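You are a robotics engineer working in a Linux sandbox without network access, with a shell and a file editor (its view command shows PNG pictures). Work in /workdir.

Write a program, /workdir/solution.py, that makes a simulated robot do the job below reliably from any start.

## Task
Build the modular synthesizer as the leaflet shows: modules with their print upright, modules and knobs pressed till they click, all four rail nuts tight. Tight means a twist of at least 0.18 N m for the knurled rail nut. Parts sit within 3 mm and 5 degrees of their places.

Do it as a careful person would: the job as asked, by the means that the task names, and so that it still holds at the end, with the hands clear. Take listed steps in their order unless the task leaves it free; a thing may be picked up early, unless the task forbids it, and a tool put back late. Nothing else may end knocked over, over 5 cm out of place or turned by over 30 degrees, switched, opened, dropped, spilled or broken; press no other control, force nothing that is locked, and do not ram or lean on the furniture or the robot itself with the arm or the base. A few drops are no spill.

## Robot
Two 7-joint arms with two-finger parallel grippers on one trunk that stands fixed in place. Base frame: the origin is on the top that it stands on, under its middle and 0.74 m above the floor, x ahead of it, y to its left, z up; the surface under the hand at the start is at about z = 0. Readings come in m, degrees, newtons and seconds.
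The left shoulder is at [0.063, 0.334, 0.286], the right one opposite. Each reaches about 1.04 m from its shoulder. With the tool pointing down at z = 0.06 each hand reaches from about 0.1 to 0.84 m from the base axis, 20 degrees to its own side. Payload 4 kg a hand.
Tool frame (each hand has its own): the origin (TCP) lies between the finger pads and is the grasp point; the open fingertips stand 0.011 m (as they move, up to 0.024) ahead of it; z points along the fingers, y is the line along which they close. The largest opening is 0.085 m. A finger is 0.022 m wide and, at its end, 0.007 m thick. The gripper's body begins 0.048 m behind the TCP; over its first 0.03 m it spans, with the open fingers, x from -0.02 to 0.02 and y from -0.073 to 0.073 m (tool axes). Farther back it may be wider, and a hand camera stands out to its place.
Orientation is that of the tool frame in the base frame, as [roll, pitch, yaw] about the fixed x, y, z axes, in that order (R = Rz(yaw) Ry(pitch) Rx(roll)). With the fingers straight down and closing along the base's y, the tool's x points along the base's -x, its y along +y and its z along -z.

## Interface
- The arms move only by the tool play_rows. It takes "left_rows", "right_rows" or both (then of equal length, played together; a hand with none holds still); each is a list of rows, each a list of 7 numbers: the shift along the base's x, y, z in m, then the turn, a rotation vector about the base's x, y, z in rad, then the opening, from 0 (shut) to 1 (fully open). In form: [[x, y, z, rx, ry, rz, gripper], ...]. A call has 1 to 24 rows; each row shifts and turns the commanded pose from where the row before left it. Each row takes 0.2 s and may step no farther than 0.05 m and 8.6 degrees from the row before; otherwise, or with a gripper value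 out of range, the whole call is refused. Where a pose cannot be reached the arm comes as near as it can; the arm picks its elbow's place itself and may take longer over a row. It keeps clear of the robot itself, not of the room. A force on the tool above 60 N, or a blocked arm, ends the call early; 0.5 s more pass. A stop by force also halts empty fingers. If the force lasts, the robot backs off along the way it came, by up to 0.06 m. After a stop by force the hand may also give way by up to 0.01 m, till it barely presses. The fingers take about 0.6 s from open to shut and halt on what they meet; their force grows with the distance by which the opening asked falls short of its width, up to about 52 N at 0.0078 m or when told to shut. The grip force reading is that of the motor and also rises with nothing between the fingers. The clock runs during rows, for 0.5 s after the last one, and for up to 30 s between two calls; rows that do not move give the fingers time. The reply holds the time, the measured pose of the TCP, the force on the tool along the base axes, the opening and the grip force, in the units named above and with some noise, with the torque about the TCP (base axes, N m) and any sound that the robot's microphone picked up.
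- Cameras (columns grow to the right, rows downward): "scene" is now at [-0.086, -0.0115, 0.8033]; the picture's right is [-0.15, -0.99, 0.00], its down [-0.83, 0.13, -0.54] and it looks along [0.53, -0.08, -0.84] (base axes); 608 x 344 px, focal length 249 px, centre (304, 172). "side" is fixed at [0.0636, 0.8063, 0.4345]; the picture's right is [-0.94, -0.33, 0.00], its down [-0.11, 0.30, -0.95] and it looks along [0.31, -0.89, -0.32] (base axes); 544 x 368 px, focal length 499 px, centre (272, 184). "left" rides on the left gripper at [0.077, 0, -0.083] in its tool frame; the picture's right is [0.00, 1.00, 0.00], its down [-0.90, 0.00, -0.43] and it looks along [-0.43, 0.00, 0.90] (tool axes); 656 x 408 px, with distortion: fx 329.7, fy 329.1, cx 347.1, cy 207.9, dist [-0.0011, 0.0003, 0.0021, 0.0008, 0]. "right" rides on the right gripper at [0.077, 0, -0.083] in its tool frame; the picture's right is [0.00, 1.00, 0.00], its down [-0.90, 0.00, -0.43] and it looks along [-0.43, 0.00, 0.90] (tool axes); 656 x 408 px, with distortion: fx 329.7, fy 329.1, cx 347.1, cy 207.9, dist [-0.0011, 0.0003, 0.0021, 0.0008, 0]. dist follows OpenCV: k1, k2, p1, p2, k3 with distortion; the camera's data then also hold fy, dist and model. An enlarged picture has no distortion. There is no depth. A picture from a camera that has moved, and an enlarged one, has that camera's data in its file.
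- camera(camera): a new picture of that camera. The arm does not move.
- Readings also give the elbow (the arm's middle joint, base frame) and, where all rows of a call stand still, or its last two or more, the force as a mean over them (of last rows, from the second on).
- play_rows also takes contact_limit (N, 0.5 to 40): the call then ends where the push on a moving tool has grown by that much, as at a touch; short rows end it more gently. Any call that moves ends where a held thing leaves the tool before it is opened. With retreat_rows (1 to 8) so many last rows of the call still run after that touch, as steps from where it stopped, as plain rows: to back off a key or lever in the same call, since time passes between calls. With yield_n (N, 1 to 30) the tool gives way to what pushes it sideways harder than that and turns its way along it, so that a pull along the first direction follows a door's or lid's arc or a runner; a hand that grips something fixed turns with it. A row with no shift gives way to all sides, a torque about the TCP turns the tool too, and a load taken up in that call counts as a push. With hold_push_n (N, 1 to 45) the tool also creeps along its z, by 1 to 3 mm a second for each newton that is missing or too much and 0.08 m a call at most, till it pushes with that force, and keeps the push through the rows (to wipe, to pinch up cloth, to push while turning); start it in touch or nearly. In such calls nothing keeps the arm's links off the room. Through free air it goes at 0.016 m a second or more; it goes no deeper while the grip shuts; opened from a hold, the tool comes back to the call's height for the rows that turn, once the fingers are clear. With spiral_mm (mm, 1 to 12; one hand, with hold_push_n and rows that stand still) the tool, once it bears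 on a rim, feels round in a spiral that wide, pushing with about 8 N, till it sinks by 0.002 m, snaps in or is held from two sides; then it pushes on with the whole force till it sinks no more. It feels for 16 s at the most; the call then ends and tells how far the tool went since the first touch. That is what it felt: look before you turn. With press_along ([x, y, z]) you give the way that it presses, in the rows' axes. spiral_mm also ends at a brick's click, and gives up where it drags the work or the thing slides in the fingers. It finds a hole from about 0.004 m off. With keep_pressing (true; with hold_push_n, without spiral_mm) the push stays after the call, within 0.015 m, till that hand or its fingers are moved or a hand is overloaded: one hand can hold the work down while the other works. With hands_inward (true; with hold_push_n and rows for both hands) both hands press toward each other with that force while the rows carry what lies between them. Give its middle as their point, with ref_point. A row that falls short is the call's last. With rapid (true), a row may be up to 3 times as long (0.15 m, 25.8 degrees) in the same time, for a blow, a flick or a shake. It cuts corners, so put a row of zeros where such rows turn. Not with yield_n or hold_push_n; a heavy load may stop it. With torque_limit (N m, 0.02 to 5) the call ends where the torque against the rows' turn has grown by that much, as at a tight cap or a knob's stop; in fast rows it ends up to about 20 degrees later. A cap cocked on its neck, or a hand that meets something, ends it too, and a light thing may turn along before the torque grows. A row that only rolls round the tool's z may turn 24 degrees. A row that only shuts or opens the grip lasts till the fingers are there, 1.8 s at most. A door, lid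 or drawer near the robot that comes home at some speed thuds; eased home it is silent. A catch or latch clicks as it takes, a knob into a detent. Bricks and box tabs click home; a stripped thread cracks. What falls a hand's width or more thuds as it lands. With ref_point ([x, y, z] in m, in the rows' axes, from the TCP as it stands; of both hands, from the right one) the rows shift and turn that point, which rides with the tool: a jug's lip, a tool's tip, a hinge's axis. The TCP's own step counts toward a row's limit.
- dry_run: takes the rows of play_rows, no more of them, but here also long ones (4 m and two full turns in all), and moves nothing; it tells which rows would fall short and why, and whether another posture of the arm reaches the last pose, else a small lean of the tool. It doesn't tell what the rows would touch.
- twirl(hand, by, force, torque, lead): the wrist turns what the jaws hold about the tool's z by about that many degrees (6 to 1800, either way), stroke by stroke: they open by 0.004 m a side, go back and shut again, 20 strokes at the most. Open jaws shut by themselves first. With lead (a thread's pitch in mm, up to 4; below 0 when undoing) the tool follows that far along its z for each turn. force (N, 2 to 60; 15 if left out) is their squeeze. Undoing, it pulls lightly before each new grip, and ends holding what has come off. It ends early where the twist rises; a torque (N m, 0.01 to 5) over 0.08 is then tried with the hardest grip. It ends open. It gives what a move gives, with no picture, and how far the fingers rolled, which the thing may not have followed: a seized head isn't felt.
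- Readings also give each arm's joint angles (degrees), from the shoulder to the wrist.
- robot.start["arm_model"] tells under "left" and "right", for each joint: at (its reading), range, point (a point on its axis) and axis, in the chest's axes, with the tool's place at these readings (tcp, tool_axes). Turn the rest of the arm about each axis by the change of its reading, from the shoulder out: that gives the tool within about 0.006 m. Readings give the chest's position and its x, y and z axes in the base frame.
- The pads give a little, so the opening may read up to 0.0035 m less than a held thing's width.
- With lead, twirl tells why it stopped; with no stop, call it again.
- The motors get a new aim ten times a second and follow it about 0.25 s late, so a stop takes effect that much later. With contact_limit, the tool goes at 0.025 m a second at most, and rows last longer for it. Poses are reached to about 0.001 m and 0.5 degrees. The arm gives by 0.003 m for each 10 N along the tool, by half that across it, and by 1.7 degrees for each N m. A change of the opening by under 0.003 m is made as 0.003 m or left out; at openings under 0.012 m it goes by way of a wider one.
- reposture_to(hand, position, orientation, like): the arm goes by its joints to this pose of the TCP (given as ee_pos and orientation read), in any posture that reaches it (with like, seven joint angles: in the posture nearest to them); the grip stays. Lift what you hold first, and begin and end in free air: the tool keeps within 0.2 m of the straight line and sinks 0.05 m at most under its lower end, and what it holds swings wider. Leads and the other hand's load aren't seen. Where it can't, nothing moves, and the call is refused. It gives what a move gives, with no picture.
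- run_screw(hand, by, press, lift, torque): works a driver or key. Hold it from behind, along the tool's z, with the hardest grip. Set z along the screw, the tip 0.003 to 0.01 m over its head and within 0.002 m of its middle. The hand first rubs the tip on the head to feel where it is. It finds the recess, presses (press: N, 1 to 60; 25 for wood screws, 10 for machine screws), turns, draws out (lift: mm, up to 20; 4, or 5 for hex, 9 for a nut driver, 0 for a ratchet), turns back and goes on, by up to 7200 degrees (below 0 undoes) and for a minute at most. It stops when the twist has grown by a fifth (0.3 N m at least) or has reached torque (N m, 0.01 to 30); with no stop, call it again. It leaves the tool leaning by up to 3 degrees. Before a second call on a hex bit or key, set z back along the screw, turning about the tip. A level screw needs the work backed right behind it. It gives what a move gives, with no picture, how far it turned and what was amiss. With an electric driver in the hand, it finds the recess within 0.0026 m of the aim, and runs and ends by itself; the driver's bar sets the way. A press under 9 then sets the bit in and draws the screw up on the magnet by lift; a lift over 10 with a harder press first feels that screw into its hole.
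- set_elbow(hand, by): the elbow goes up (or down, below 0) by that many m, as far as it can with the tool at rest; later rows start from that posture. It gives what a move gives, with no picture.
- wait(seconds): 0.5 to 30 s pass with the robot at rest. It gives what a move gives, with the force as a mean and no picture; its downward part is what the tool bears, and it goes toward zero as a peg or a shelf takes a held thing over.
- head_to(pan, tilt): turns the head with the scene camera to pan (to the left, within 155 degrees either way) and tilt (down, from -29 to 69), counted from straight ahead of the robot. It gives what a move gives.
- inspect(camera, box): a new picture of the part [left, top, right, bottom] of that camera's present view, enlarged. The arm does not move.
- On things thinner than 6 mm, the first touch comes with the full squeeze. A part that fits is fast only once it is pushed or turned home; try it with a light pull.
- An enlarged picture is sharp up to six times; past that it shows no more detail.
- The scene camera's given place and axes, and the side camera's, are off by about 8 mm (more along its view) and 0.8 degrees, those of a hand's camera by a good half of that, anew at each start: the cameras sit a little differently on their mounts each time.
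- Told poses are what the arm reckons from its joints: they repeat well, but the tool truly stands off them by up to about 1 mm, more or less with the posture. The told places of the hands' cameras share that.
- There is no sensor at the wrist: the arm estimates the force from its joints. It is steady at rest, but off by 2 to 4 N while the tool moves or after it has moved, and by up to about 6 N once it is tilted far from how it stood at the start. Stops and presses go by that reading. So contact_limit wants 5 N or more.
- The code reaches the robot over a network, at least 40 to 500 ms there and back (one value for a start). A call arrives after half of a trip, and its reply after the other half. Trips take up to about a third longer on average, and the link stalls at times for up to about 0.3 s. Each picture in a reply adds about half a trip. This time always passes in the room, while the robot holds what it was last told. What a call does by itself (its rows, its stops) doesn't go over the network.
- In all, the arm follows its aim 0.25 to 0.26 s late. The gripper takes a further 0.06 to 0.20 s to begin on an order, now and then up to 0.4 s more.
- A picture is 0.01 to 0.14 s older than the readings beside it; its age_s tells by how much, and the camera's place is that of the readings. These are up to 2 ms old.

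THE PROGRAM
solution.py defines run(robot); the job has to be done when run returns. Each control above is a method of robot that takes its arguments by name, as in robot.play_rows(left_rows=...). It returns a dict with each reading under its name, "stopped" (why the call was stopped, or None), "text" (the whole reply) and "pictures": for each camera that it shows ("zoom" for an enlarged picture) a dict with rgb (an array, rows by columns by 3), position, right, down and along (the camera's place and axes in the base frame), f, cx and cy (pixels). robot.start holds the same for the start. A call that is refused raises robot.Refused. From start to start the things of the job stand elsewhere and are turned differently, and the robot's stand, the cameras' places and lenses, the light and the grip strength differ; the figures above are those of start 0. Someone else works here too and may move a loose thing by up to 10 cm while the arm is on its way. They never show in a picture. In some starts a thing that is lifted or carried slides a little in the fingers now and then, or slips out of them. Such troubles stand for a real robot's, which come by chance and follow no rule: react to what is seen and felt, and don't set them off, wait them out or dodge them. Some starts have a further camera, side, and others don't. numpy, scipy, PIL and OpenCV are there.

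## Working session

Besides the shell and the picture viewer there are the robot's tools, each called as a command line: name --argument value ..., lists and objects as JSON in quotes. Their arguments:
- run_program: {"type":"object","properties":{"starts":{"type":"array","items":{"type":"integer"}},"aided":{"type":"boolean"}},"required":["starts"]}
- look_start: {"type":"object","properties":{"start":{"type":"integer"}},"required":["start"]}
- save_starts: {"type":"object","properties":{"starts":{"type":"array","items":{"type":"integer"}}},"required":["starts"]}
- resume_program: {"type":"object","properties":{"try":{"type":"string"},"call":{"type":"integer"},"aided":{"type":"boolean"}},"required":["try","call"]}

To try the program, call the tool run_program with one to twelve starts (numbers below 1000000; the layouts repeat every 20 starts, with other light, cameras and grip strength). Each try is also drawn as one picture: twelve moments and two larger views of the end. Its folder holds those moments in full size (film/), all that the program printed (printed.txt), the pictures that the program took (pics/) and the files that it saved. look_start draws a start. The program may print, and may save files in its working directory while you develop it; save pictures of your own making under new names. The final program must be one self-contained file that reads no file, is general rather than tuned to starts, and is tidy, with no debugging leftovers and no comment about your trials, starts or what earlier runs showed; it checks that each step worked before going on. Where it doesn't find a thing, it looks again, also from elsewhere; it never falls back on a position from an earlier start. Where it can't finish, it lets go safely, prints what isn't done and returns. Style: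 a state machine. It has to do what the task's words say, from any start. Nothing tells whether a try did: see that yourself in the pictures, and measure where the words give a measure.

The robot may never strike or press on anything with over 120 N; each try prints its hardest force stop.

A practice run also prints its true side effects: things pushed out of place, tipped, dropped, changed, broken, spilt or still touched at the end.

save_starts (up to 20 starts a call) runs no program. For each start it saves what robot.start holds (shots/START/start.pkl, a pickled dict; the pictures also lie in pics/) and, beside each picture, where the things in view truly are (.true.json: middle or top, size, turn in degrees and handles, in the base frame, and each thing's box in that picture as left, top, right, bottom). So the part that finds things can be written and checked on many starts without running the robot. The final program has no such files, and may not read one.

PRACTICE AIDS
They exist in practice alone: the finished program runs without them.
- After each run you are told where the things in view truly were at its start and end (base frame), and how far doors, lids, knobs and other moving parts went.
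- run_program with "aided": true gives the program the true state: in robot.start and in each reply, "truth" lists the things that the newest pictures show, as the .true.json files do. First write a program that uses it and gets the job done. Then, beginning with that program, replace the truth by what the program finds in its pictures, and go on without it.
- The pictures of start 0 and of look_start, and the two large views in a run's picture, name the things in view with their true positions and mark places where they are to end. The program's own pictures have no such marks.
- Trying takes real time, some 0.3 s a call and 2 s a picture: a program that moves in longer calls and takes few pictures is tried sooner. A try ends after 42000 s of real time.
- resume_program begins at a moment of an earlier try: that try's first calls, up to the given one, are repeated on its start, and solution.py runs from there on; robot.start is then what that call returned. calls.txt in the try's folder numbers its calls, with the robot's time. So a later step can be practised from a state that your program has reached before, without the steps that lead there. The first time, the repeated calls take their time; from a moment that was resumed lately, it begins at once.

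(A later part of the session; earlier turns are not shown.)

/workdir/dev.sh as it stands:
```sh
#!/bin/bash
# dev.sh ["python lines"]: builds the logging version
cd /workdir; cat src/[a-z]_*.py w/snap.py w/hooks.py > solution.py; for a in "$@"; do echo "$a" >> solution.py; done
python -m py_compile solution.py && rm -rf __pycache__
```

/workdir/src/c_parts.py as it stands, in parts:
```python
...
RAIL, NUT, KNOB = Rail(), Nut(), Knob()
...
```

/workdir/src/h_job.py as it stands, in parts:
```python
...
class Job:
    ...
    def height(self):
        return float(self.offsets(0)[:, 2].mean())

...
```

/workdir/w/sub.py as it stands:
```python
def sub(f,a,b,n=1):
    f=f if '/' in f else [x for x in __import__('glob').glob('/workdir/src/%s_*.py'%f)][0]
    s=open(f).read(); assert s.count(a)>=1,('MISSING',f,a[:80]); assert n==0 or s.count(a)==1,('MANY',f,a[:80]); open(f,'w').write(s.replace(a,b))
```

```bash
cd /workdir; cat src/c_parts.py
```

```text
# ---------------------------------------------------------------- the parts
# Each part's frame lies in the middle of its underside. For the case, the modules and the rails x runs
# along the row of modules; y points to the top of the print, and on a knob it is the pointer's way.

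MAT_TOP = 0.011
CASE_RAIL_TOP, DECK, STUD_TOP = 0.0445, 0.0465, 0.070
STUD_X, STUD_Y = 0.141, 0.0606
PANEL_TOP, PANEL_HALF, HANDLE_TOP, SHAFT_LENGTH, KNOB_GAP = 0.028, 0.0642, 0.048, 0.013, 0.0014
GOLD, WOOD = np.array([0.7, 0.4, -0.6]), np.array([0.8, 0.0, -0.8])
GREY, METAL = (0.42, 0.42, 0.43), (0.85, 0.85, 0.85)
SLOT_EDGES = (np.cumsum([0, 12, 8, 11, 10, 9]) - 25) * 0.00508
SLOTS = (SLOT_EDGES[:-1] + SLOT_EDGES[1:]) / 2


class Hold:
    """A way to pinch a part at one of its points: `grip` is the tool's pose in the part's frame.

    The fingers close along `closing` and lean about it; the point lies `depth` behind their tips and
    `across` from their middle. Only a straight hold is used to fit a part. A rough hold is given the way
    down; it pays no heed to the part's faces, so the part may swivel, and it is only carried off.
    """

    def __init__(self, point, closing, width, room, depth, lean=0.0, across=0.0, cost=0.0, straight=True, down=None):
        self.rough, self.lean = down is not None, lean
        ahead = turn(closing, lean) @ (down if self.rough else -Z)
        side = np.cross(closing, ahead)
        self.point, self.width, self.opening, self.cost = np.array(point, float), width, width + room, cost
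        self.straight = straight and lean == 0 and not self.rough
        self.grip = frame(np.array([side, closing, ahead]).T,
                          self.point + ahead * (depth - fingertip(width)) - side * across)


class Part:
    """What all parts have in common.

    Of the heights over its place, a part is looked at from `overlook`, is still free at `entry`, and first
    bears between the two of `bearing` when it goes in rightly. As it does, the fingers may close at most
    `most_askew` degrees off the row of modules.
    """

    symmetry = (0,)
    most_askew = 90
    settles = 0
    lying_height = None
    swing = 0
    play = (0.0001, 0.0002, 0, 0, 0, 0)

    def shape(self, spacing=0.008):
        return np.vstack([block.surface(spacing) for block in self.blocks])

    def is_at(self, pose, goal):
        misses = np.linalg.norm(apply(pose, self.marks)[:, None] - apply(goal, self.marks), axis=-1).min(axis=1)
        return misses.max() < 0.003 and tilt_of(pose) < 5

    def in_doubt(self, fit):
        """Tells whether a fit from one picture needs a second one."""
        return False

    def fallen(self, view, centre, radius):
        """Sightings of the part on its side, where it then looks quite different."""
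        return []

    def rested(self, views, fit, blockers, floors):
        """The fit with the part standing flat on a floor, where it nearly does."""
        rise = min((floor - fit.pose[2, 3] for floor in floors), key=abs)
        if tilt_of(fit.pose) > 3 or abs(rise) > 0.003:
            return fit
        return fit_pose(views, self.edges, shifted(upright(fit.pose), rise * Z), (0.003, 0.003, 0, 0, 0, self.swing),
                        blockers, (0.003, 0.002, 0.001, 0.0006))

    def refine(self, view, pose, blockers=(), reach=0.006):
        """The pose in one more picture, where it is nearly known."""
        pose = search_pose([view], self.edges, pose, reach, self.swing, blockers)
        pivot = frame(None, apply(pose, self.middle))
        return fit_about([view], self.edges, pose, pivot, (0.003, 0.003, 0, 0, 0, self.swing), blockers,
                         (0.002, 0.001, 0.0006))

    def in_hand(self, view, grip, hold):
        """The pose of a held part, or None where it does not show.

        It counts as slid or swung between the pads only where that clearly fits better.
        """
        pose = view.tool @ inverse(grip)
        pivot = frame(view.tool[:3, :3], apply(pose, hold.point))
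        kept = fit_about([view], self.edges, pose, pivot, self.play, (), (0.0015, 0.001, 0.0006))
        slid = fit_about([view], self.edges, pose, pivot, (0.0005, 0.0003, 0.0005, 0, 1, self.play[5]), (),
                         (0.002, 0.0015, 0.001, 0.0006))
        near = max(kept.share, slid.share)
        for x, z, angle in itertools.product((0, -0.005, 0.005), (0, 0.005), (0, -14, 14)) if kept.share < 0.65 else ():
            start = pivot @ frame(turn(Y, angle), (x, 0, z))
            fit = fit_about([view], self.edges, start @ inverse(pivot) @ pose, start, (0.003, 0.0003, 0.003, 0, 6, self.play[5]))
            slid = fit if fit.share > max(slid.share, near + 0.12) else slid
        slide, sight = apply(slid.pose, hold.point) - pivot[:3, 3], unit(pivot[:3, 3] - view.eye)
        clear = (np.linalg.norm(np.cross(slide, sight)) > 0.0008 or abs(slide @ sight) > 0.008
                 or tilt_of(inverse(pose) @ slid.pose) > 3.5)
        if clear and slid.share > max(kept.share + 0.08, 0.5):
            return slid.pose
        return kept.pose if near > 0.3 else None


def dark_green(rgb):
    """How much each pixel is like a module's body, judged against the greys of the picture."""
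    rgb = cv2.GaussianBlur(rgb, (0, 0), 1.5)
    light = rgb.max(axis=2)
    greys = rgb[(np.ptp(rgb, axis=2) < 0.25 * light) & (light > 0.3) & (light < 0.7)]
    red, green, blue = np.moveaxis(rgb / np.median(np.vstack([greys, np.float32([GREY])]), axis=0), 2, 0)
    greenness = (green - np.maximum(red, blue)) / (green + 0.1)
    return np.prod(np.clip([(greenness - 0.012) / 0.03, (0.3 - greenness) / 0.1, (1 - green) / 0.15], 0, 1), axis=0)


class Module(Part):
    """A panel with a handle, jacks and shafts, on a dark body."""

    middle = np.array([0, 0, PANEL_TOP])
    reach, swing, distance, settles = 0.075, 3, 0.27, 18
    overlook, entry, bearing = 0.06, 0.032, (-0.004, 0.019)
    marks = np.array([(0, -0.05, 0), (0, 0.05, 0)])

    def __init__(self, name, slot, colour, shafts):
        self.name, self.slot, self.colour = f"{name} module", slot, colour
        self.half = (SLOT_EDGES[slot + 1] - SLOT_EDGES[slot]) / 2 - 0.0002
        self.shafts = (0.036, -0.036)[:shafts]
        rows = (0.0115,) if shafts == 2 else (0.0115, -0.028, -0.043)
        self.jacks = [(x, y) for x in (-0.01, 0.01) for y in rows]
        self.blocks = [centred_box(self.half - 0.003, 0.0515, 0, PANEL_TOP - 0.002),
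                       centred_box(self.half, PANEL_HALF, PANEL_TOP - 0.002, PANEL_TOP),
                       centred_box(0.011, 0.00375, PANEL_TOP, HANDLE_TOP)]
        self.blocks += [Drum(0.003, PANEL_TOP, PANEL_TOP + SHAFT_LENGTH, flat(0, y)) for y in self.shafts]

    def face(self, eye, rim=True):
        edges = rectangle(-self.half, self.half, -PANEL_HALF, PANEL_HALF, PANEL_TOP, ANY, 0.004) if rim else Edges()
        for x, y in self.jacks:
            edges += circle(x, y, PANEL_TOP + 0.0015, 0.00145, DARK, 12) + circle(x, y, PANEL_TOP + 0.001, 0.004, ANY, 10)
        return edges[~self.blocks[2].hides(eye, edges.points)]

    def edges(self, eye):
        """The panel's face; from the side, the outline of body, panel and handle."""
        facing = unit(eye - self.middle)[2]
        if facing > 0.66:
            return self.face(eye)
        edges = self.face(eye, rim=False) if facing > 0.3 else Edges()
        for block, tint in zip(self.blocks, (DARK, ANY, ANY)):
            edges += silhouette(block, eye, tint)
        return edges[~np.any([block.hides(eye, edges.points) for block in self.blocks[:3]], axis=0)]

    def holds(self, pose, tight=False):
        """By the handle; a module on its side is taken at a slant, so that it can be stood up."""
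        if tilt_of(pose) > 35:
            return [Hold((0, 0, PANEL_TOP + 0.015), sign * Y, 0.0075, 0.014, 0.006, lean, straight=False)
                    for sign in (1, -1) for lean in range(-78, 79, 6)]
        point = (0, 0, PANEL_TOP + 0.013)
        return [Hold(point, sign * axis, width, 0.014, 0.008 - abs(lean) / 8000, lean, 0, cost, straight=cost == 0)
                for axis, width, cost in ((Y, 0.0075, 0), (X, 0.022, 1.5)) for sign in (1, -1)
                for lean in (0, -10, 10, -20, 20, -30, 30)]

    def likeness(self, rgb):
        tint = np.float32(self.colour) - np.float32(np.mean(self.colour))
        return rgb @ tint / (rgb.max(axis=2) + 0.15) if np.ptp(tint) > 0.2 else rgb.min(axis=2)

    def has_colour(self, view, pose):
        """Tells whether the panel has its colour; where that is turned away, whether the body has."""
        if unit(apply(inverse(pose), view.eye) - self.middle)[2] < 0.3:
            return self.flank_shows(view, pose, dark_green(view.rgb))
        panel = apply(pose, [(x, y, PANEL_TOP) for x in (-0.015, 0.015) for y in (-0.055, -0.02, 0.022, 0.055)])
        seen = view.sees(panel)
        if seen.mean() < 0.6:
            return False
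        colour = np.median(view.colours(panel[seen]), axis=0)
        return self is min(MODULES, key=lambda module: angle_between(module.colour, colour))

    def sightings(self, view, centre, radius, floor=MAT_TOP):
        patches = [(-self.half - 0.012, self.half + 0.012, -0.076, 0.076, 0.0),
                   (-self.half, self.half, -PANEL_HALF, PANEL_HALF, 1.0)]
        found = match_patches(view, self.likeness(view.rgb), patches, floor + PANEL_TOP, centre, radius, 0.004,
                              range(0, 180, 6))
        found = [(score, flat(x, y, floor, yaw)) for score, x, y, yaw in found if score > 0.62]
        return [(score, pose) for score, pose in found if self.has_colour(view, pose)]

    def fallen(self, view, centre, radius):
        """Looks for the body's dark green flank; the panel may be on either side of it."""
        green, flank = dark_green(view.rgb), self.blocks[0].high
        patches = [(-0.066, 0.066, -0.02, 0.02, 0.0), (-flank[1], flank[1], -0.02, 0.005, 1.0)]
        top = MAT_TOP + self.half + flank[0]
        found = match_patches(view, green, patches, top, centre, radius, 0.004, range(0, 360, 6))
        lying = frame(turn(X, 5) @ np.array([Z, X, Y]).T) @ frame(None, (-flank[0], 0, -0.0125))
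        sightings = []
        for score, x, y, yaw in found:
            poses = [flat(x, y, top, yaw) @ flat(0, -0.0075, 0, half_turn) @ lying for half_turn in (0, 180)]
            if score > 0.62 and self.flank_shows(view, poses[0], green):
                sightings.append((score, max((self.refine(view, pose) for pose in poses), key=lambda fit: fit.share).pose))
        return sightings

    def flank_shows(self, view, pose, green):
        x = np.sign(apply(inverse(pose), view.eye)[0]) * self.blocks[0].high[0]
        flank = apply(pose, [(x, y, z) for y in np.linspace(-0.045, 0.045, 10) for z in (0.005, 0.012, 0.019)])
        return np.mean(view.sample(view.project(flank), green) * view.sees(flank)) > 0.35

    def in_doubt(self, fit):
        return tilt_of(fit.pose) > 10

    def measure(self, views, guess, blockers, floors):
        """Tries it both ways round; where neither fits, also tipped, as when it leans on something."""
        def best(poses):
            poses = [search_pose(views[:1], self.edges, pose, 0.012, 8, blockers, 0.012) for pose in poses]
            return max((fit_pose(views, self.edges, pose, (0.01, 0.01, 0.01, 15, 15, 6), blockers,
                                 (0.006, 0.004, 0.002, 0.001, 0.0006)) for pose in poses), key=lambda fit: fit.share)

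        half_turn, pivot = flat(0, 0, 0, 180), frame(None, self.middle)
        fit = best([guess, guess @ half_turn])
        if fit.share < 0.6:
            tips = [frame(turn(Y, roll) @ turn(X, pitch)) for roll in range(-50, 51, 25) for pitch in (-20, 0, 20)]
            tipped = best([guess @ pivot @ tip @ inverse(pivot) for tip in tips]).pose
            tipped = best([tipped, tipped @ half_turn])
            fit = tipped if tipped.share > max(fit.share + 0.1, 0.62) else fit
        return self.rested(views, fit, blockers, floors)


MODULES = [Module("oscillator", 0, (0.78, 0.2, 0.16), 2), Module("wobbler", 1, (0.88, 0.72, 0.16), 1),
           Module("filter", 2, (0.2, 0.36, 0.72), 2), Module("envelope", 3, (0.17, 0.55, 0.27), 2),
           Module("output", 4, (0.88, 0.86, 0.8), 1)]


class Rail(Part):
    """A bright bar with a hole near each end."""

    name = "clamp rail"
    half_length, half_width, height = 0.151, 0.0076, 0.011
    middle = np.array([0, 0, height])
    reach, swing, distance = 0.155, 1, 0.3
    symmetry, play = (0, 180), (0.0002, 0.0003, 0, 0, 0, 0.1)
    overlook, entry, bearing = 0.039, 0.0275, (-0.004, 0.002)
    marks = np.array([(-STUD_X, 0, 0), (STUD_X, 0, 0)])
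    blocks = [centred_box(half_length, half_width, 0, height)]

    def edges(self, eye):
        edges = Edges()
        for side in (-1, 1):
            x, y = side * self.half_length, side * self.half_width
            flank_shows, end_shows = side * eye[1] > self.half_width, side * eye[0] > self.half_length
            edges += line((-x, y, self.height), (x, y, self.height), side * Y, ANY if flank_shows else BRIGHT, 0.005)
            edges += line((x, -y, self.height), (x, y, self.height), side * X, ANY if end_shows else BRIGHT, 0.002)
            edges += circle(side * STUD_X, 0, self.height, 0.00355, ANY, 24)
        return edges

    def holds(self, pose, tight=False):
        """Best held where one hole lies under the camera; in a tight spot also by its top's edges and near its ends."""
        spans = (0.024, 0.074) + (0.05, 0.1, 0.125) * tight
        pinches = ((0.011, 0.0035, 0), (0.007, 0.0015, 3)) + ((0.005, -0.0005, 6), (0.004, -0.002, 9)) * tight
        holds = []
        for span, end, sign, (room, depth, cost) in itertools.product(spans, (-1, 1), (1, -1), pinches):
            hold = Hold((end * span, 0, self.height / 2), sign * Y, 2 * self.half_width, room, depth, cost=cost)
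            hold.straight = span == 0.074 and depth > 0 and hold.point @ hold.grip[:3, 0] > 0
            hold.cost += 0 if hold.straight else 10 * span + 300 * max(0.0, span - 0.074)
            holds.append(hold)
        return holds

    def sightings(self, view, centre, radius, floor=MAT_TOP):
        patches = [(-0.163, 0.163, -0.019, 0.019, 0.0),
                   (-self.half_length, self.half_length, -self.half_width, self.half_width, 1.0)]
        found = match_patches(view, view.rgb.min(axis=2), patches, floor + self.height, centre, radius, 0.004,
                              range(0, 180, 2), 4)
        return [(score, flat(x, y, floor, yaw)) for score, x, y, yaw in found if score > 0.65]

    def measure(self, views, guess, blockers, floors):
        """Tries the rail flat on each floor; only two pictures tell whether one end is raised."""
        middle = apply(guess, self.middle)
        sight = (middle - views[0].eye) / (middle - views[0].eye)[2]
        slopes = (0,) if len(views) == 1 else (0, -3, 3, -7, 7, -12, 12)
        fits = []
        for floor, slope, along in itertools.product(floors, slopes, (0, -0.025, 0.025)):
< truncated lines 273-380 >
... (middle - views[0].eye)[2]
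        middle = middle + sight * (height - middle[2])
        square = np.stack(np.meshgrid(ticks, ticks, 0), axis=-1).reshape(-1, 3)
        places = np.vstack([middle + sight * rise + square for rise in rises])
        crops = []
        for view in views:
            origin, zoom = view.project(middle), 1 / (cell * view.scale(middle))
            steps = np.arange(-(size // 2) - margin, size // 2 + margin + 1) / zoom
            pixels = origin + np.stack(np.meshgrid(steps, steps), axis=-1)
            crop = view.sample(pixels, cv2.GaussianBlur(self.likeness(view.rgb), (0, 0), 0.5 / zoom))
            index = np.clip(np.rint((view.project(places) - origin) * zoom).astype(int) + margin, 0, 2 * margin)
            crops.append((view, origin, zoom, crop, sharp_edges(view, pixels, 0.8 / zoom, 12), index))
        ranked = []
        for axis in axes:
            pose = frame(about_axis(axis), middle - axis * self.height / 2)
            scores = np.mean([(cv2.matchTemplate(crop, self.outline(view, pose, origin, zoom, size), cv2.TM_CCOEFF_NORMED)
                               + 2 * self.edge_scores(view, pose, origin, zoom, maps, size))[index[:, 1], index[:, 0]]
                              for view, origin, zoom, crop, maps, index in crops], axis=0) / 2
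            ranked.append((scores.max(), shifted(pose, places[np.argmax(scores)] - middle)))
        best = []
        for score, pose in sorted(ranked, key=lambda entry: -entry[0]):
            if len(best) < count and all(angle_between(pose[:3, 2], other[:3, 2]) > 20 for _, other in best):
                best.append((score, pose))
        return best

    def in_doubt(self, fit):
        return tilt_of(fit.pose) > 3

    def measure(self, views, guess, blockers, floors):
        """Tries the part on either end and on its side on each floor, and leaning anyhow.

        Hidden edges count as missing. On its head it shows fainter edges, so that gets more favour.
        """
        middle = apply(guess, self.middle)
        rises = sorted(np.arange(-6, 7) * 0.002, key=abs)
        ways = [((middle[2], rises, directions(200), 6), (0.003, 0.003, 0.003, 12, 12, 0), 0.0)]
        for floor in floors:
            ways.append(((floor + self.height / 2, [0], [Z, -Z], 2), (0.002, 0.002, 0.001, 1.5, 1.5, 0), 0.15))
            ways.append(((floor + self.lying_height, [0], circle(0, 0, 0, 1, ANY, 48).points, 8),
                         (0.002, 0.001, 0.002, 2, 8, 0), 0.08))
        fits = []
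        for search, slack, favour in ways:
            for score, pose in self.guesses(views, middle, *search):
                fit = fit_pose(views, self.edges, pose, slack, (), (0.003, 0.002, 0.001, 0.0006))
                fits.append((fit.share + score + favour + 0.18 * (tilt_of(fit.pose) > 170), fit))
        return self.rested(views, max(fits, key=lambda entry: entry[0])[1], (), floors)


def spots(view, feature, z, centre, radius, inner, outer, least):
    """Places at height z where a feature is greater in a small disc than in nearly all of a ring round it."""
    cell = 0.001
    steps = np.arange(-int(radius / cell), int(radius / cell) + 1) * cell
    x, y = np.meshgrid(steps + centre[0], steps + centre[1])
    grid = np.stack([x, y, 0 * x + z], axis=-1)
    blur = max(0.5 * cell * view.scale((*centre, z)), 0.3)
    image = view.sample(view.project(grid), cv2.GaussianBlur(feature, (0, 0), blur))
    u, v = np.meshgrid(*[np.arange(-int(outer[1] / cell), int(outer[1] / cell) + 1) * cell] * 2)
    distance, sector = np.hypot(u, v), np.floor(np.arctan2(v, u) / (np.pi / 4)) % 8
    masks = [distance <= inner] + [(distance >= outer[0]) & (distance <= outer[1]) & (sector == k) for k in range(8)]
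    disc, *ring = [cv2.filter2D(image, -1, np.float32(mask / mask.sum())) for mask in masks]
    scores = ndimage.uniform_filter(disc - np.sort(ring, axis=0)[-2], 3)
    peaks = (scores == ndimage.maximum_filter(scores, 21)) & (scores > least)
    return [(float(score), place) for score, place in zip(scores[peaks], grid[peaks])
            if view.sees(place + circle(0, 0, 0, outer[0], ANY, 8).points).all()]


class Nut(RoundPart):
    """An orange knurled wheel on a collar."""

    name = "rail nut"
    most_askew, settles, lying_height = 21, 18, 0.0127
    overlook, entry, bearing = 0.033, 0.016, (0.002, 0.0088)
    width, pinch_height, pinch_depth = 0.0256, 0.01, 0.007

    def __init__(self):
        super().__init__([(0.0066, 0, 0.0047), (0.01265, 0.0047, 0.015)],
                         [(0.0032, 0.015, 1, DARK, 20), (0.0032, 0, -1, DARK, 12), (0.0066, 0, -1, ANY, 20)],
                         np.array([0.3, -0.3, -0.9]))

    def edges(self, eye):
        edges = super().edges(eye)
        edges.tint[edges.points[:, 2] > self.height - 1e-6] = ANY
        return edges

    @staticmethod
    def likeness(rgb):
        red, green, blue = np.moveaxis(rgb, 2, 0)
        measures = ((red - 2 * blue) / (red + 0.03) - 0.15) / 0.4, (0.8 - green / (red + 0.01)) / 0.1, \
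            ((green - blue) / (red + 0.03) - 0.08) / 0.1
        return np.prod(np.clip(measures, 0, 1), axis=0)

    def sightings(self, view, centre, radius, floor=MAT_TOP):
        found = spots(view, self.likeness(view.rgb), floor + 0.009, centre, radius, 0.008, (0.02, 0.024), 0.45)
        return [(score, flat(*(place - self.middle))) for score, place in found]


class Knob(RoundPart):
    """A black ribbed knob with a cream cap, on which a pale line is the pointer."""

    name = "knob"
    most_askew, settles, lying_height = 7, 27, 0.0095
    overlook, entry, bearing = 0.032, 0.015, (-0.003, 0.005)
    width, pinch_height, pinch_depth = 0.0194, 0.0115, 0.007
    cap = 0.0069

    def __init__(self):
        super().__init__([(0.01045, 0, 0.003), (0.0097, 0.003, 0.0147), (0.00905, 0.0147, 0.0163)],
                         [(self.cap, 0.017, 1, BRIGHT, 36), (0.0031, 0, -1, DARK, 16)], DARK)
        self.height, self.middle = 0.017, np.array([0, 0, 0.0085])

    @staticmethod
    def likeness(rgb):
        return -np.log(np.maximum(rgb[..., 0] - 0.5 * rgb[..., 2], 0) + 0.06)

    def shades(self, view, pose):
        shades = super().shades(view, pose)
        if (view.eye - apply(pose, self.height * Z)) @ pose[:3, 2] > 0:
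            shades.append((self.cap, self.height, self.height, 0.4 - 0.9 * max(pose[2, 2], 0)))
        return shades

    def sightings(self, view, centre, radius, floor=MAT_TOP):
        light = np.log(view.rgb.max(axis=2) + 0.04)
        size = int(0.05 * view.scale((*centre, floor))) | 1
        around = cv2.medianBlur(np.uint8(view.rgb.max(axis=2) * 255), min(size, 151)).astype(np.float32) / 255
        dark = np.clip((np.log(around + 0.04) - light - 0.3) / 0.5, 0, 1)
        caps = spots(view, light, floor + 0.014, centre, radius, 0.0045, (0.0076, 0.0096), 0.5)
        blots = spots(view, dark, floor + 0.006, centre, radius, 0.011, (0.017, 0.021), 0.2)
        found = [(0.85 * score, flat(*(place - self.middle))) for score, place in blots if score > 0.45]
        for score, place in caps:
            blot = max([0] + [s for s, p in blots if np.hypot(*(p - place)[:2]) < 0.014])
            found.append((0.45 + 0.2 * score + 0.5 * blot, flat(*(place - self.height * Z))))
        return found

    def pointer(self, view, pose):
        """By how much the pointer stands off the pose's y, or None where the picture does not show it.

        It is a strip that is bluer than the cap on both its sides, or else lighter or darker.
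        """
        ring = circle(0, 0, 0, 1, ANY, 180)
        lines = np.linspace(0.0022, 0.006, 16)[:, None, None] * ring.along + self.height * Z
        if unit(view.eye - pose[:3, 3]) @ pose[:3, 2] < 0.5 or not view.sees(apply(pose, lines[-1])).all():
            return None
        left, middle, right = (np.log(np.mean([view.colours(apply(pose, lines + (aside + k * 0.0002) * ring.outward))
                                               for k in (-1, 0, 1)], axis=(0, 1)) + 0.02) for aside in (-0.0012, 0, 0.0012))
        profile = sum(np.maximum(np.minimum((middle - left) @ tint, (middle - right) @ tint), 0)
                      for tint in ((-1, 0, 1), (0, 0, 0.5), (0, 0, -0.5)))
        profile = ndimage.gaussian_filter1d(profile, 1.5, mode="wrap")
        best = int(np.argmax(profile))
        if profile[best] < max(0.012, 2.5 * np.roll(profile, -best)[15:-15].max()):
            return None
        near = np.arange(-8, 9)
        weights = np.maximum(profile[(best + near) % len(profile)] - profile[best] / 3, 0)
        return wrap(2 * (best + near @ weights / weights.sum()))


RAIL, NUT, KNOB = Rail(), Nut(), Knob()


class Place:
    """Where a part belongs, in the case's frame, and how far it has got there."""

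    def __init__(self, part, pose, label):
        self.part, self.pose, self.label = part, pose, label
        self.filled = self.fast = False
        self.turns, self.failures = 0.0, 0


class Case:
    """The case with the parts that are fitted so far. Its places are listed in the leaflet's order."""

    half_length, half_width = 0.166, 0.072

    def __init__(self):
        self.pose = np.eye(4)
        seat = DECK - PANEL_TOP
        self.places = [Place(module, flat(SLOTS[module.slot], 0, seat), module.name) for module in MODULES]
        sides = ((-1, "lower"), (1, "upper"))
        self.places += [Place(RAIL, flat(0, side * STUD_Y, DECK), f"{name} rail") for side, name in sides]
        self.places += [Place(NUT, flat(end * STUD_X, side * STUD_Y, DECK + RAIL.height), f"{name} {hand} rail nut")
                        for side, name in sides for end, hand in ((-1, "left"), (1, "right"))]
        self.places += [Place(KNOB, flat(SLOTS[module.slot], y, DECK + KNOB_GAP),
                              f"{'upper' if y > 0 else 'lower'} knob of the {module.name}")
                        for module in MODULES for y in module.shafts]
        self.own_blocks = [centred_box(0.0012, 0.052, 0, 0.0424, x) for x in SLOT_EDGES[1:-1]]
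        self.own_edges = Edges()
        for side in (-1, 1):
            self.own_blocks += [centred_box(0.127, 0.0083, 0, CASE_RAIL_TOP, y=side * STUD_Y),
                                centred_box(0.0127, 0.069, 0, DECK, x=side * 0.1398),
                                centred_box(0.0066, self.half_width, 0, 0.0457, x=side * 0.1594)]
            self.own_blocks += [Drum(0.003, DECK, STUD_TOP, flat(side * STUD_X, y)) for y in (-STUD_Y, STUD_Y)]
            inner, outer = sorted((side * 0.0524, side * 0.0691))
            self.own_edges += rectangle(-0.1268, 0.1268, inner, outer, CASE_RAIL_TOP, BRIGHT, 0.005)
            for x, (y, outward) in itertools.product((-0.116, 0.116), ((inner, -Y), (outer, Y))):
                self.own_edges += line((x - 0.011, y, CASE_RAIL_TOP), (x + 0.011, y, CASE_RAIL_TOP), outward, BRIGHT)
            self.own_edges += line((side * 0.1525, -0.055, 0.0457), (side * 0.1525, 0.055, 0.0457), -side * X, WOOD, 0.005)
            for x in SLOT_EDGES[1:-1] + side * 0.0016:
                self.own_edges += line((x, -0.05, 0.0424), (x, 0.05, 0.0424), side * X, BRIGHT, 0.008)
            for x in SLOTS + side * 0.003:
                self.own_edges += line((x, -0.028, 0.0182), (x, 0.028, 0.0182), side * X, GOLD, 0.008)

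    def open_places(self, part=None):
        return [place for place in self.places if not place.filled and part in (None, place.part)]

    def place_of(self, part, pose):
        """The place that a part with that pose is in, and how high over it; a nut may be further up its stud."""
        for place in self.places:
            if place.part is part:
                goal = self.pose @ place.pose
                rise = np.clip(pose[2, 3] - goal[2, 3], 0, 0.008) * (part is NUT)
                apart = np.linalg.norm(apply(pose, part.middle) - apply(goal, part.middle))
                if part.is_at(pose, shifted(goal, rise * Z)) or (place.filled and apart < 0.01):
                    return place, rise
        return None, 0.0

    def fitted_blocks(self):
        return [block.moved(place.pose) for place in self.places if place.filled for block in place.part.blocks]

    def blocks(self):
        """All of its blocks, in the base frame."""
        body = centred_box(self.half_length, self.half_width, 0, 0.0424)
        return [block.moved(self.pose) for block in [body] + self.own_blocks + self.fitted_blocks()]

    def edges(self, eye):
        edges = self.own_edges
        for place in self.places[:len(MODULES)]:
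            if place.filled:
                edges += place.part.face(apply(inverse(place.pose), eye)).moved(place.pose)
        for block in self.fitted_blocks():
            edges = edges[~block.hides(eye, edges.points)]
        return edges

    def outline(self):
        return apply(self.pose, centred_box(self.half_length, self.half_width, 0.04, 0.05).surface(0.02))

    def shows_fitted(self, view, place, goal):
        """Tells whether a picture shows the part of a place at that pose."""
        others = [block.moved(self.pose @ other.pose) for other in self.places[self.places.index(place) + 1:]
                  if other.filled for block in other.part.blocks]
        fit = fit_pose([view], place.part.edges, goal, (0.001, 0.001, 0, 0, 0, 0.2), others, (0.002, 0.001, 0.0006))
        return fit.share > 0.4 and place.part.is_at(fit.pose, goal)

    def patches(self):
        """The case from above, as coloured rectangles (x0, x1, y0, y1, colour)."""
        patches = [(-0.174, 0.174, -0.08, 0.08, GREY), (-0.166, 0.166, -0.072, 0.072, (0.7, 0.42, 0.22)),
                   (-0.153, 0.153, -0.072, 0.072, (0.22, 0.21, 0.22)), (-0.127, 0.127, -0.069, 0.069, METAL),
                   (-0.127, 0.127, -0.052, 0.052, (0.08, 0.15, 0.1))]
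        patches += [(x - 0.002, x + 0.002, -0.052, 0.052, (0.5, 0.5, 0.5)) for x in SLOT_EDGES[1:-1]]
        for place in self.places:
            x, y = place.pose[:2, 3]
            if place.filled and place.part in MODULES:
                patches.append((x - place.part.half, x + place.part.half, -PANEL_HALF, PANEL_HALF, place.part.colour))
            elif place.filled and place.part is RAIL:
                patches.append((-RAIL.half_length, RAIL.half_length, y - RAIL.half_width, y + RAIL.half_width, METAL))
        return patches

    def spot(self, view, centre, radius, cell=0.004):
        """Its rough pose in a picture, both ways round."""
        found = match_patches(view, view.rgb, self.patches(), MAT_TOP + CASE_RAIL_TOP, centre, radius, cell,
                              range(0, 360, 4), 1)
        return [flat(x, y, MAT_TOP, yaw + half_turn) for _, x, y, yaw in found for half_turn in (0, 180)]

    def refine(self, view, pose, blockers=(), reach=0.005, swing=0.7):
        pose = search_pose([view], self.edges, pose, reach, swing, blockers)
        return fit_pose([view], self.edges, pose, (0.003, 0.003, 0.001, 0.15, 0.15, 1), blockers)
```

```bash
cd /workdir; cat > w/e.py <<'E'
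from sub import sub
sub('h','''**({"spiral_mm": 4} if part.lying_height and self.height() > high else {}))''','''**({"spiral_mm": 4} if part is not RAIL and self.height() > high else {}))''')
E
cd w && python e.py; cd ..; ./dev.sh "RESUME=('023_start74',147,'SEAT')" "STOP=lambda job,st: _time.time()-_T0>1500 or job.troubles>6 or all(p.fast for p in job.case.places[:5])"; grep -n 'did not go' runs/023_start*/log.txt | cut -c1-120; grep -n 'did not go' runs/020_start*/log.txt | cut -c1-120
```

```text
runs/023_start74/log.txt:68:!! seat: the wobbler module did not go into its place
runs/023_start74/log.txt:76:!! seat: the wobbler module did not go into its place
runs/023_start74/log.txt:84:!! seat: the wobbler module did not go into its place
runs/023_start74/log.txt:105:!! seat: the wobbler module did not go into its place
runs/023_start74/log.txt:126:!! seat: the wobbler module did not go into its place
runs/023_start74/log.txt:145:!! seat: the wobbler module did not go into its place
runs/023_start74/log.txt:194:!! seat: the filter module did not go into its place
runs/023_start74/log.txt:202:!! seat: the filter module did not go into its place
runs/020_start58/log.txt:532:!! seat: the knob did not go into its place
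```

resume_program --try "023_start74" --call 147

```text
start 74: the program ran to its end; ended at 465 s after 129 calls; force stops 0; side effects: none; picture: runs/026_start74/film.png
truly, at the start (base frame, m): module case middle [0.35, -0.15, 0.046], turned -90.0 degrees; clamp rail middle [0.475, -0.15, 0.017], turned -91.0 degrees; clamp rail middle [0.525, -0.15, 0.017], turned -89.0 degrees; oscillator module middle [0.478, 0.123, 0.035], turned -93.0 degrees; wobbler module middle [0.285, 0.203, 0.035], turned -66.0 degrees; filter module middle [0.529, 0.258, 0.035], turned -162.0 degrees; envelope module middle [0.485, -0.385, 0.035], turned -90.0 degrees; output module middle [0.32, 0.085, 0.035], turned -90.0 degrees; knurled rail nut middle [0.585, -0.524, 0.019], turned -92.0 degrees; knurled rail nut middle [0.458, -0.579, 0.019], turned 98.0 degrees; knurled rail nut middle [0.484, -0.441, 0.019], turned -70.0 degrees; knurled rail nut middle [0.558, -0.469, 0.019], turned -138.0 degrees; module knob middle [0.381, -0.487, 0.02], turned 17.0 degrees; module knob middle [0.184, -0.41, 0.009], turned 44.0 degrees; module knob middle [0.288, -0.574, 0.02], turned 166.0 degrees; module knob middle [0.268, -0.482, 0.02], turned -105.0 degrees
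truly, at the end (base frame, m): module case middle [0.35, -0.15, 0.046], turned -90.0 degrees; clamp rail middle [0.475, -0.15, 0.017], turned -91.0 degrees; clamp rail middle [0.525, -0.15, 0.017], turned -89.0 degrees; oscillator module middle [0.35, -0.054, 0.053], turned -90.0 degrees; wobbler module middle [0.35, -0.105, 0.053], turned -90.0 degrees; filter module middle [0.35, -0.153, 0.053], turned -90.0 degrees; envelope module middle [0.35, -0.206, 0.053], turned -90.0 degrees; output module middle [0.35, -0.254, 0.053], turned -90.0 degrees; knurled rail nut middle [0.585, -0.524, 0.019], turned -92.0 degrees; knurled rail nut middle [0.458, -0.579, 0.019], turned 98.0 degrees; knurled rail nut middle [0.484, -0.441, 0.019], turned -70.0 degrees; knurled rail nut middle [0.558, -0.469, 0.019], turned -138.0 degrees; module knob middle [0.381, -0.487, 0.02], turned 17.0 degrees; module knob middle [0.184, -0.41, 0.009], turned 44.0 degrees; module knob middle [0.288, -0.574, 0.02], turned 166.0 degrees; module knob middle [0.268, -0.482, 0.02], turned -105.0 degrees
```

```bash
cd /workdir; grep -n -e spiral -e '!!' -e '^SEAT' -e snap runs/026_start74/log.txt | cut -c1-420
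```

```text
1:SEAT [147 t253 real 224] wobbler module offsets [-1.3 0.0 -0.6 -1.3 -0.4 -0.2]
3:   [154 t266.6] l play_5 {'hold_push_n': 7, 'spiral_mm': 4} p[348.4 -105.6 88.0] o[179.4, 0.3, 90.0] F[-0.2, -1.6, -0.1] w0.0081 stopped in row 5 (left hand): it sank and bears again, or is held from two sides ['the left tool went since the first touch: [-0.0016, -0.0005, -0.022]']
7:   [157 t271.6] l play_5 {'hold_push_n': 35} p[348.8 -105.6 86.6] o[179.2, 0.6, 90.0] F[-6.4, 9.4, 34.4] w0.0081  ['heard: snap']
29:SEAT [189 t314 real 319] filter module offsets [-0.9 0.1 0.2 -0.9 0.6 -0.3]
31:   [199 t348.9] l play_5 {'hold_push_n': 7, 'spiral_mm': 4} p[348.4 -152.4 91.4] o[179.3, -1.7, 90.3] F[3.8, 6.4, 5.5] w0.0081  ['the left tool went since the first touch: [-0.0014, -0.0019, -0.0001]']
35:   [202 t354.0] l play_5 {'hold_push_n': 35} p[348.6 -152.5 88.9] o[179.3, -1.5, 90.4] F[-0.1, 16.5, 31.7] w0.0081  ['heard: snap']
55:SEAT [232 t396 real 459] envelope module offsets [1.6 -0.1 -0.6 1.6 -0.4 -0.5]
60:   [238 t408.7] r play_5 {'hold_push_n': 25} p[349.5 -205.5 86.4] o[-179.7, 0.2, -90.2] F[-4.2, -1.8, 24.3] w0.0081  ['heard: snap']
79:SEAT [265 t445 real 531] output module offsets [-0.4 -1.3 -0.6 -0.4 -1.0 -0.1]
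86:   [274 t462.2] r play_5 {'hold_push_n': 45} p[349.9 -253.6 83.9] o[-179.9, 0.1, -90.4] F[-7.2, -2.9, 40.2] w0.0081  ['heard: snap']
```

```bash
cd /workdir; sed -n 1,9p runs/026_start74/log.txt | cut -c1-260; sed -n 22,42p runs/026_start74/log.txt | cut -c1-260; sed -n 79,90p runs/026_start74/log.txt | cut -c1-260
```

```text
SEAT [147 t253 real 224] wobbler module offsets [-1.3 0.0 -0.6 -1.3 -0.4 -0.2]
   [153 t262.4] l play_12 {'contact_limit': 6} p[350.3 -105.1 110.4] o[-179.8, -0.1, 90.1] F[-2.4, -1.2, -1.4] w0.0081 stopped in row 5 (left hand): TOUCH 
   [154 t266.6] l play_5 {'hold_push_n': 7, 'spiral_mm': 4} p[348.4 -105.6 88.0] o[179.4, 0.3, 90.0] F[-0.2, -1.6, -0.1] w0.0081 stopped in row 5 (left hand): it sank and bears again, or is held from two sides ['the left tool went since the first touch: [-0.00
PRESS [154 t267 real 251] offsets [-2.2 -1.6 0.1 -2.2 -1.6 1.2]
   [155 t268.3] l play_5 {'hold_push_n': 15} p[348.9 -106.2 87.8] o[179.4, 0.2, 90.0] F[-2.8, 2.3, 15.2] w0.0081  
   [156 t270.0] l play_5 {'hold_push_n': 25} p[349.0 -106.3 87.6] o[179.3, 0.3, 90.0] F[-3.4, 3.7, 23.4] w0.0081  
   [157 t271.6] l play_5 {'hold_push_n': 35} p[348.8 -105.6 86.6] o[179.2, 0.6, 90.0] F[-6.4, 9.4, 34.4] w0.0081  ['heard: snap']
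RELEASE [157 t272 real 261] offsets [-1.6 -1.9 -1.5 -1.6 -1.9 -0.1]
   [158 t273.1] l play_4 {'hold_push_n': 3} p[348.9 -105.7 86.6] o[179.4, 0.6, 89.9] F[-0.7, -0.4, 1.5] w0.0081  
GRASP [172 t292 real 285] 
   [178 t302.0] l play_8 {'contact_limit': 10} p[530.4 256.3 68.6] o[-179.8, -0.2, 17.0] F[-0.2, -1.3, -0.5] w0.0221  
ALIGN [181 t307 real 305] 
    in_hand v184 [-3.4 0.1 -0.1][ 0.   -0.01 -0.  ] 
    refine case v185 [351.1 -150.3 10.7] yaw -90.03 tilt 0.16 moved [-0.4 0.0 -0.1] yaw -0.01 share 0.98 doubt 0.11 
    in_hand v188 [0.0 -0.0 0.0][ 0. -0. -0.] 
    refine case v189 [351.2 -150.4 10.9] yaw -90.01 tilt 0.18 moved [0.2 -0.1 0.1] yaw 0.01 share 1.00 doubt 0.11 
SEAT [189 t314 real 319] filter module offsets [-0.9 0.1 0.2 -0.9 0.6 -0.3]
   [198 t329.0] l play_13 {'contact_limit': 6} p[349.6 -149.7 112.9] o[179.9, -0.1, 89.9] F[-2.2, -0.7, -2.4] w0.0081 stopped in row 5 (left hand): TOUCH 
   [199 t348.9] l play_5 {'hold_push_n': 7, 'spiral_mm': 4} p[348.4 -152.4 91.4] o[179.3, -1.7, 90.3] F[3.8, 6.4, 5.5] w0.0081  ['the left tool went since the first touch: [-0.0014, -0.0019, -0.0001]']
PRESS [199 t349 real 393] offsets [-2.0 -1.7 3.8 -2.0 -1.2 4.8]
   [200 t350.6] l play_5 {'hold_push_n': 15} p[348.4 -152.3 91.2] o[179.4, -1.6, 90.3] F[2.6, 9.2, 13.5] w0.0081  
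   [201 t352.3] l play_5 {'hold_push_n': 25} p[348.5 -152.3 90.9] o[179.4, -1.6, 90.3] F[0.5, 12.5, 23.5] w0.0081  
   [202 t354.0] l play_5 {'hold_push_n': 35} p[348.6 -152.5 88.9] o[179.3, -1.5, 90.4] F[-0.1, 16.5, 31.7] w0.0081  ['heard: snap']
RELEASE [202 t354 real 403] offsets [-1.8 -2.1 1.3 -1.8 -1.4 2.3]
   [203 t355.5] l play_4 {'hold_push_n': 3} p[348.6 -152.4 88.9] o[179.4, -1.5, 90.3] F[6.2, 5.7, 1.7] w0.0081  
CHECK [204 t357 real 411] 
    refine case v206 [351.3 -150.2 10.8] yaw -90.01 tilt 0.15 moved [0.1 0.2 -0.1] yaw -0.00 share 0.99 doubt 0.08 
    shows_fitted v207 filter module True [0.0 0.0 -0.0][-0.    0.    0.04] share 0.63 
CHOOSE [207 t359 real 414] l elbow 0.59 j[  62   42    4   72   -2   65 -148]
FIND [207 t359 real 414] envelope module [484.7 -385.2 39.0]
SEAT [265 t445 real 531] output module offsets [-0.4 -1.3 -0.6 -0.4 -1.0 -0.1]
   [269 t453.7] r play_13 {'contact_limit': 6} p[349.8 -254.1 87.6] o[179.9, 0.1, -90.4] F[0.5, -1.2, 1.1] w0.0081 stopped in row 13 (right hand): TOUCH 
   [270 t455.4] r play_5 {'hold_push_n': 7} p[350.1 -253.9 87.5] o[179.9, 0.1, -90.5] F[-0.3, -1.6, 6.2] w0.0081  
PRESS [270 t455 real 547] offsets [-0.1 0.4 1.1 -0.1 -0.2 0.8]
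   [271 t457.1] r play_5 {'hold_push_n': 15} p[350.2 -253.8 87.4] o[179.9, 0.1, -90.5] F[-1.9, -1.9, 13.9] w0.0081  
   [272 t458.8] r play_5 {'hold_push_n': 25} p[350.2 -253.7 87.2] o[180.0, 0.1, -90.4] F[-4.0, -2.6, 24.6] w0.0081  
   [273 t460.5] r play_5 {'hold_push_n': 35} p[350.2 -253.7 87.1] o[180.0, 0.1, -90.4] F[-5.7, -3.0, 32.6] w0.0081  
   [274 t462.2] r play_5 {'hold_push_n': 45} p[349.9 -253.6 83.9] o[-179.9, 0.1, -90.4] F[-7.2, -2.9, 40.2] w0.0081  ['heard: snap']
RELEASE [274 t462 real 561] offsets [-0.1 0.6 -2.7 -0.1 0.1 -2.6]
   [275 t463.7] r play_4 {'hold_push_n': 3} p[349.9 -253.6 83.7] o[179.9, 0.1, -90.4] F[0.6, -0.9, 1.4] w0.0081  
CHECK [276 t465 real 567] 
```

```bash
cd /workdir; grep -c 'did not click' runs/0{17,20,23}_start*/log.txt | grep -v ':0'; echo; for f in runs/0{17,20,23}_start*/log.txt; do echo -n "$(echo $f | cut -d/ -f2) "; grep 'heard: snap' $f | sed -e "s/.*'hold_push_n': \([0-9]*\).* F\[[^,]*,[^,]*, \([-0-9.]*\)\].*/\1(\2)/" | cut -c1-12| tr '\n' ' '; echo; done
```

```text
runs/017_start46/log.txt:3

017_start40 35(34.6) 35(34.3) 35(33.3) 35(33.8) 25(22.0) 25(24.0) 15(14.3) 25(23.9) 25(25.3) 25(23.4) 35(34.1) 25(25.2) 35(34.8) 
017_start41 35(34.1) 35(34.5) 45(43.7) 35(33.5) 45(44.3) 35(33.9) 25(25.5) 25(24.6) 25(25.8) 15(13.3) 25(23.5) 25(24.0) 25(24.3) 
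017_start42 25(17.5) 35(34.3) 35(35.2) 25(24.3) 25(21.3) 35(32.5) 35(34.8) 15(15.4) 35(34.8) 15(12.7) 35(35.5) 35(34.9) 15(13.0) 
017_start43 
017_start44 35(31.8) 35(34.0) 35(33.3) 25(24.8) 35(33.4) 35(35.6) 35(33.1) 35(34.7) 25(24.4) 25(23.6) 35(35.3) 35(33.9) 25(23.7) 
017_start45 35(35.1) 35(33.9) 35(34.5) 35(34.6) 35(31.6) 35(34.1) 15(14.1) 35(33.3) 35(34.2) 35(33.7) 15(16.4) 25(25.8) 25(25.4) 
017_start46 35(33.3) 25(25.4) 45(43.8) 45(43.6) 35(33.2) 25(26.5) 25(25.6) 15(13.7) 25(25.3) 25(27.2) 35(34.8) 35(33.6) 25(26.1) 
017_start47 
017_start48 
017_start49 35(28.9) 25(25.9) 35(34.1) 35(33.9) 35(33.7) 35(35.4) 25(23.5) 35(35.5) 25(25.7) 25(24.9) 15(15.7) 25(24.5) 15(12.4) 
017_start50 35(33.4) 25(22.0) 35(33.1) 35(35.0) 35(36.3) 35(33.8) 25(25.8) 25(24.8) 35(33.5) 25(23.0) 35(34.6) 25(25.2) 
017_start51 35(30.3) 35(34.9) 25(23.6) 25(24.2) 35(34.7) 25(24.4) 25(25.5) 25(24.7) 25(24.8) 25(24.7) 35(34.2) 15(13.8) 25(24.5) 
020_start52 35(28.9) 25(22.4) 35(32.7) 25(24.8) 35(34.0) 
020_start53 35(24.3) 35(32.9) 35(34.5) 25(24.3) 45(40.0) 35(34.8) 25(22.8) 35(34.1) 25(26.1) 15(14.0) 25(24.8) 25(23.2) 35(34.3) 
020_start54 35(33.2) 35(33.1) 45(43.1) 35(33.0) 35(33.5) 15(14.2) 25(25.5) 25(23.7) 35(35.7) 35(34.3) 25(26.2) 25(26.2) 35(34.5) 
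020_start55 35(33.9) 25(22.6) 35(34.7) 35(33.3) 35(34.1) 35(33.6) 25(26.3) 15(15.5) 35(34.2) 25(24.5) 25(22.2) 25(24.8) 35(33.5) 
020_start56 25(16.5) 25(23.7) 25(23.7) 25(24.2) 25(23.9) 
020_start57 35(29.7) 35(32.9) 45(42.1) 35(32.4) 35(34.2) 35(35.4) 25(23.2) 25(23.3) 25(21.9) 25(25.4) 25(26.5) 35(34.1) 35(34.9) 
020_start58 25(14.5) 35(32.9) 45(44.2) 25(23.9) 25(25.1)    [597 t152 15(15.0) 35(33.0)    [766 t179 25(22.3) 35(30.7) 25(24.9) 35(33.9) 15(14.3) 35(32.8) 
020_start59 35(33.4) 25(22.8) 35(32.1) 35(33.4) 35(35.6) 35(34.2) 25(24.5) 25(24.8) 35(33.9) 35(33.9) 15(12.1) 35(33.7) 25(24.8) 
020_start63 35(26.2) 35(32.8) 45(36.7) 25(23.9) 35(34.6) 35(33.7) 25(25.8) 25(24.7) 25(25.2) 35(34.5) 35(32.5) 25(24.2) 25(25.9) 
020_start67 25(18.1) 35(35.7) 35(33.3) 25(24.0) 25(24.1) 35(34.1) 25(23.4) 25(24.2) 25(26.1) 25(25.0) 35(35.0) 25(25.4) 35(34.2) 
020_start68 35(32.9) 25(25.3) 35(34.9) 25(24.7) 35(34.0) 25(24.0) 15(15.7) 15(13.9) 25(23.9) 35(34.8) 25(25.6) 35(32.9) 15(14.4) 
020_start70 35(33.1) 35(32.9) 35(29.2) 35(34.6) 35(33.9) 25(25.0) 25(24.4) 15(13.6) 35(33.9) 35(35.1) 15(11.5) 15(15.7) 
023_start60 25(16.8) 25(24.6) 25(23.8) 35(34.2) 45(41.5) 15(14.3) 35(34.5) 25(23.3) 25(24.4) 25(23.5) 35(34.6) 25(26.2) 35(34.9) 
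023_start61 35(33.8) 35(34.3) 35(32.1) 35(33.0) 25(21.1) 15(15.5) 25(26.2) 25(24.3) 25(24.8) 35(32.7) 25(24.0) 25(25.6) 25(24.7) 
023_start62 35(30.7) 25(22.9) 35(34.4) 35(34.0) 45(40.1) 
023_start64 35(27.7) 25(23.6) 45(42.3) 25(23.9) 35(33.8) 25(24.1) 35(34.8) 35(34.0) 25(24.5) 25(26.1) 35(34.4) 25(24.9) 35(34.6) 
023_start65 25(17.6) 25(22.0) 35(33.3) 25(23.8) 35(34.1) 35(32.2) 35(32.5) 25(24.7) 25(23.8) 15(13.9) 35(32.7) 25(23.8) 25(26.3) 
023_start66 35(33.7) 25(23.4) 35(33.4) 45(37.2) 45(42.1) 25(25.5) 25(24.6) 35(34.8) 35(33.9) 15(14.5) 25(25.3) 25(24.9) 25(26.4) 
023_start69 35(33.4) 25(25.2) 25(23.8) 35(33.3) 35(34.7) 25(23.6) 25(25.3) 15(15.5) 25(24.9) 35(34.4) 25(24.7) 35(33.4) 15(14.4) 
023_start72 35(33.6) 25(23.6) 45(43.6) 35(34.3) 35(30.9) 25(26.4) 25(25.1) 35(34.9) 35(34.5) 15(13.0) 35(34.2) 15(13.9) 25(23.8) 
023_start74 35(33.7) 35(34.7) 35(33.0) 25(24.0) 45(40.1) 25(24.0) 25(24.9) 25(24.4) 15(13.7) 25(22.9) 25(27.1) 25(25.9) 35(32.1) 
023_start76 35(33.8) 25(24.3) 35(34.1) 25(24.5) 
023_start78 35(34.2) 35(35.3) 45(42.3) 35(32.9) 25(23.2) 35(31.9) 35(31.0) 15(15.0) 25(22.0) 25(24.5) 25(22.1) 25(24.4) 25(25.3) 
023_start90 35(30.9) 35(32.5) 35(34.0) 45(40.5) 25(21.5) 35(34.9) 25(25.1) 35(34.5) 25(24.5) 25(24.4) 15(13.8) 25(24.6) 35(33.2) 
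```

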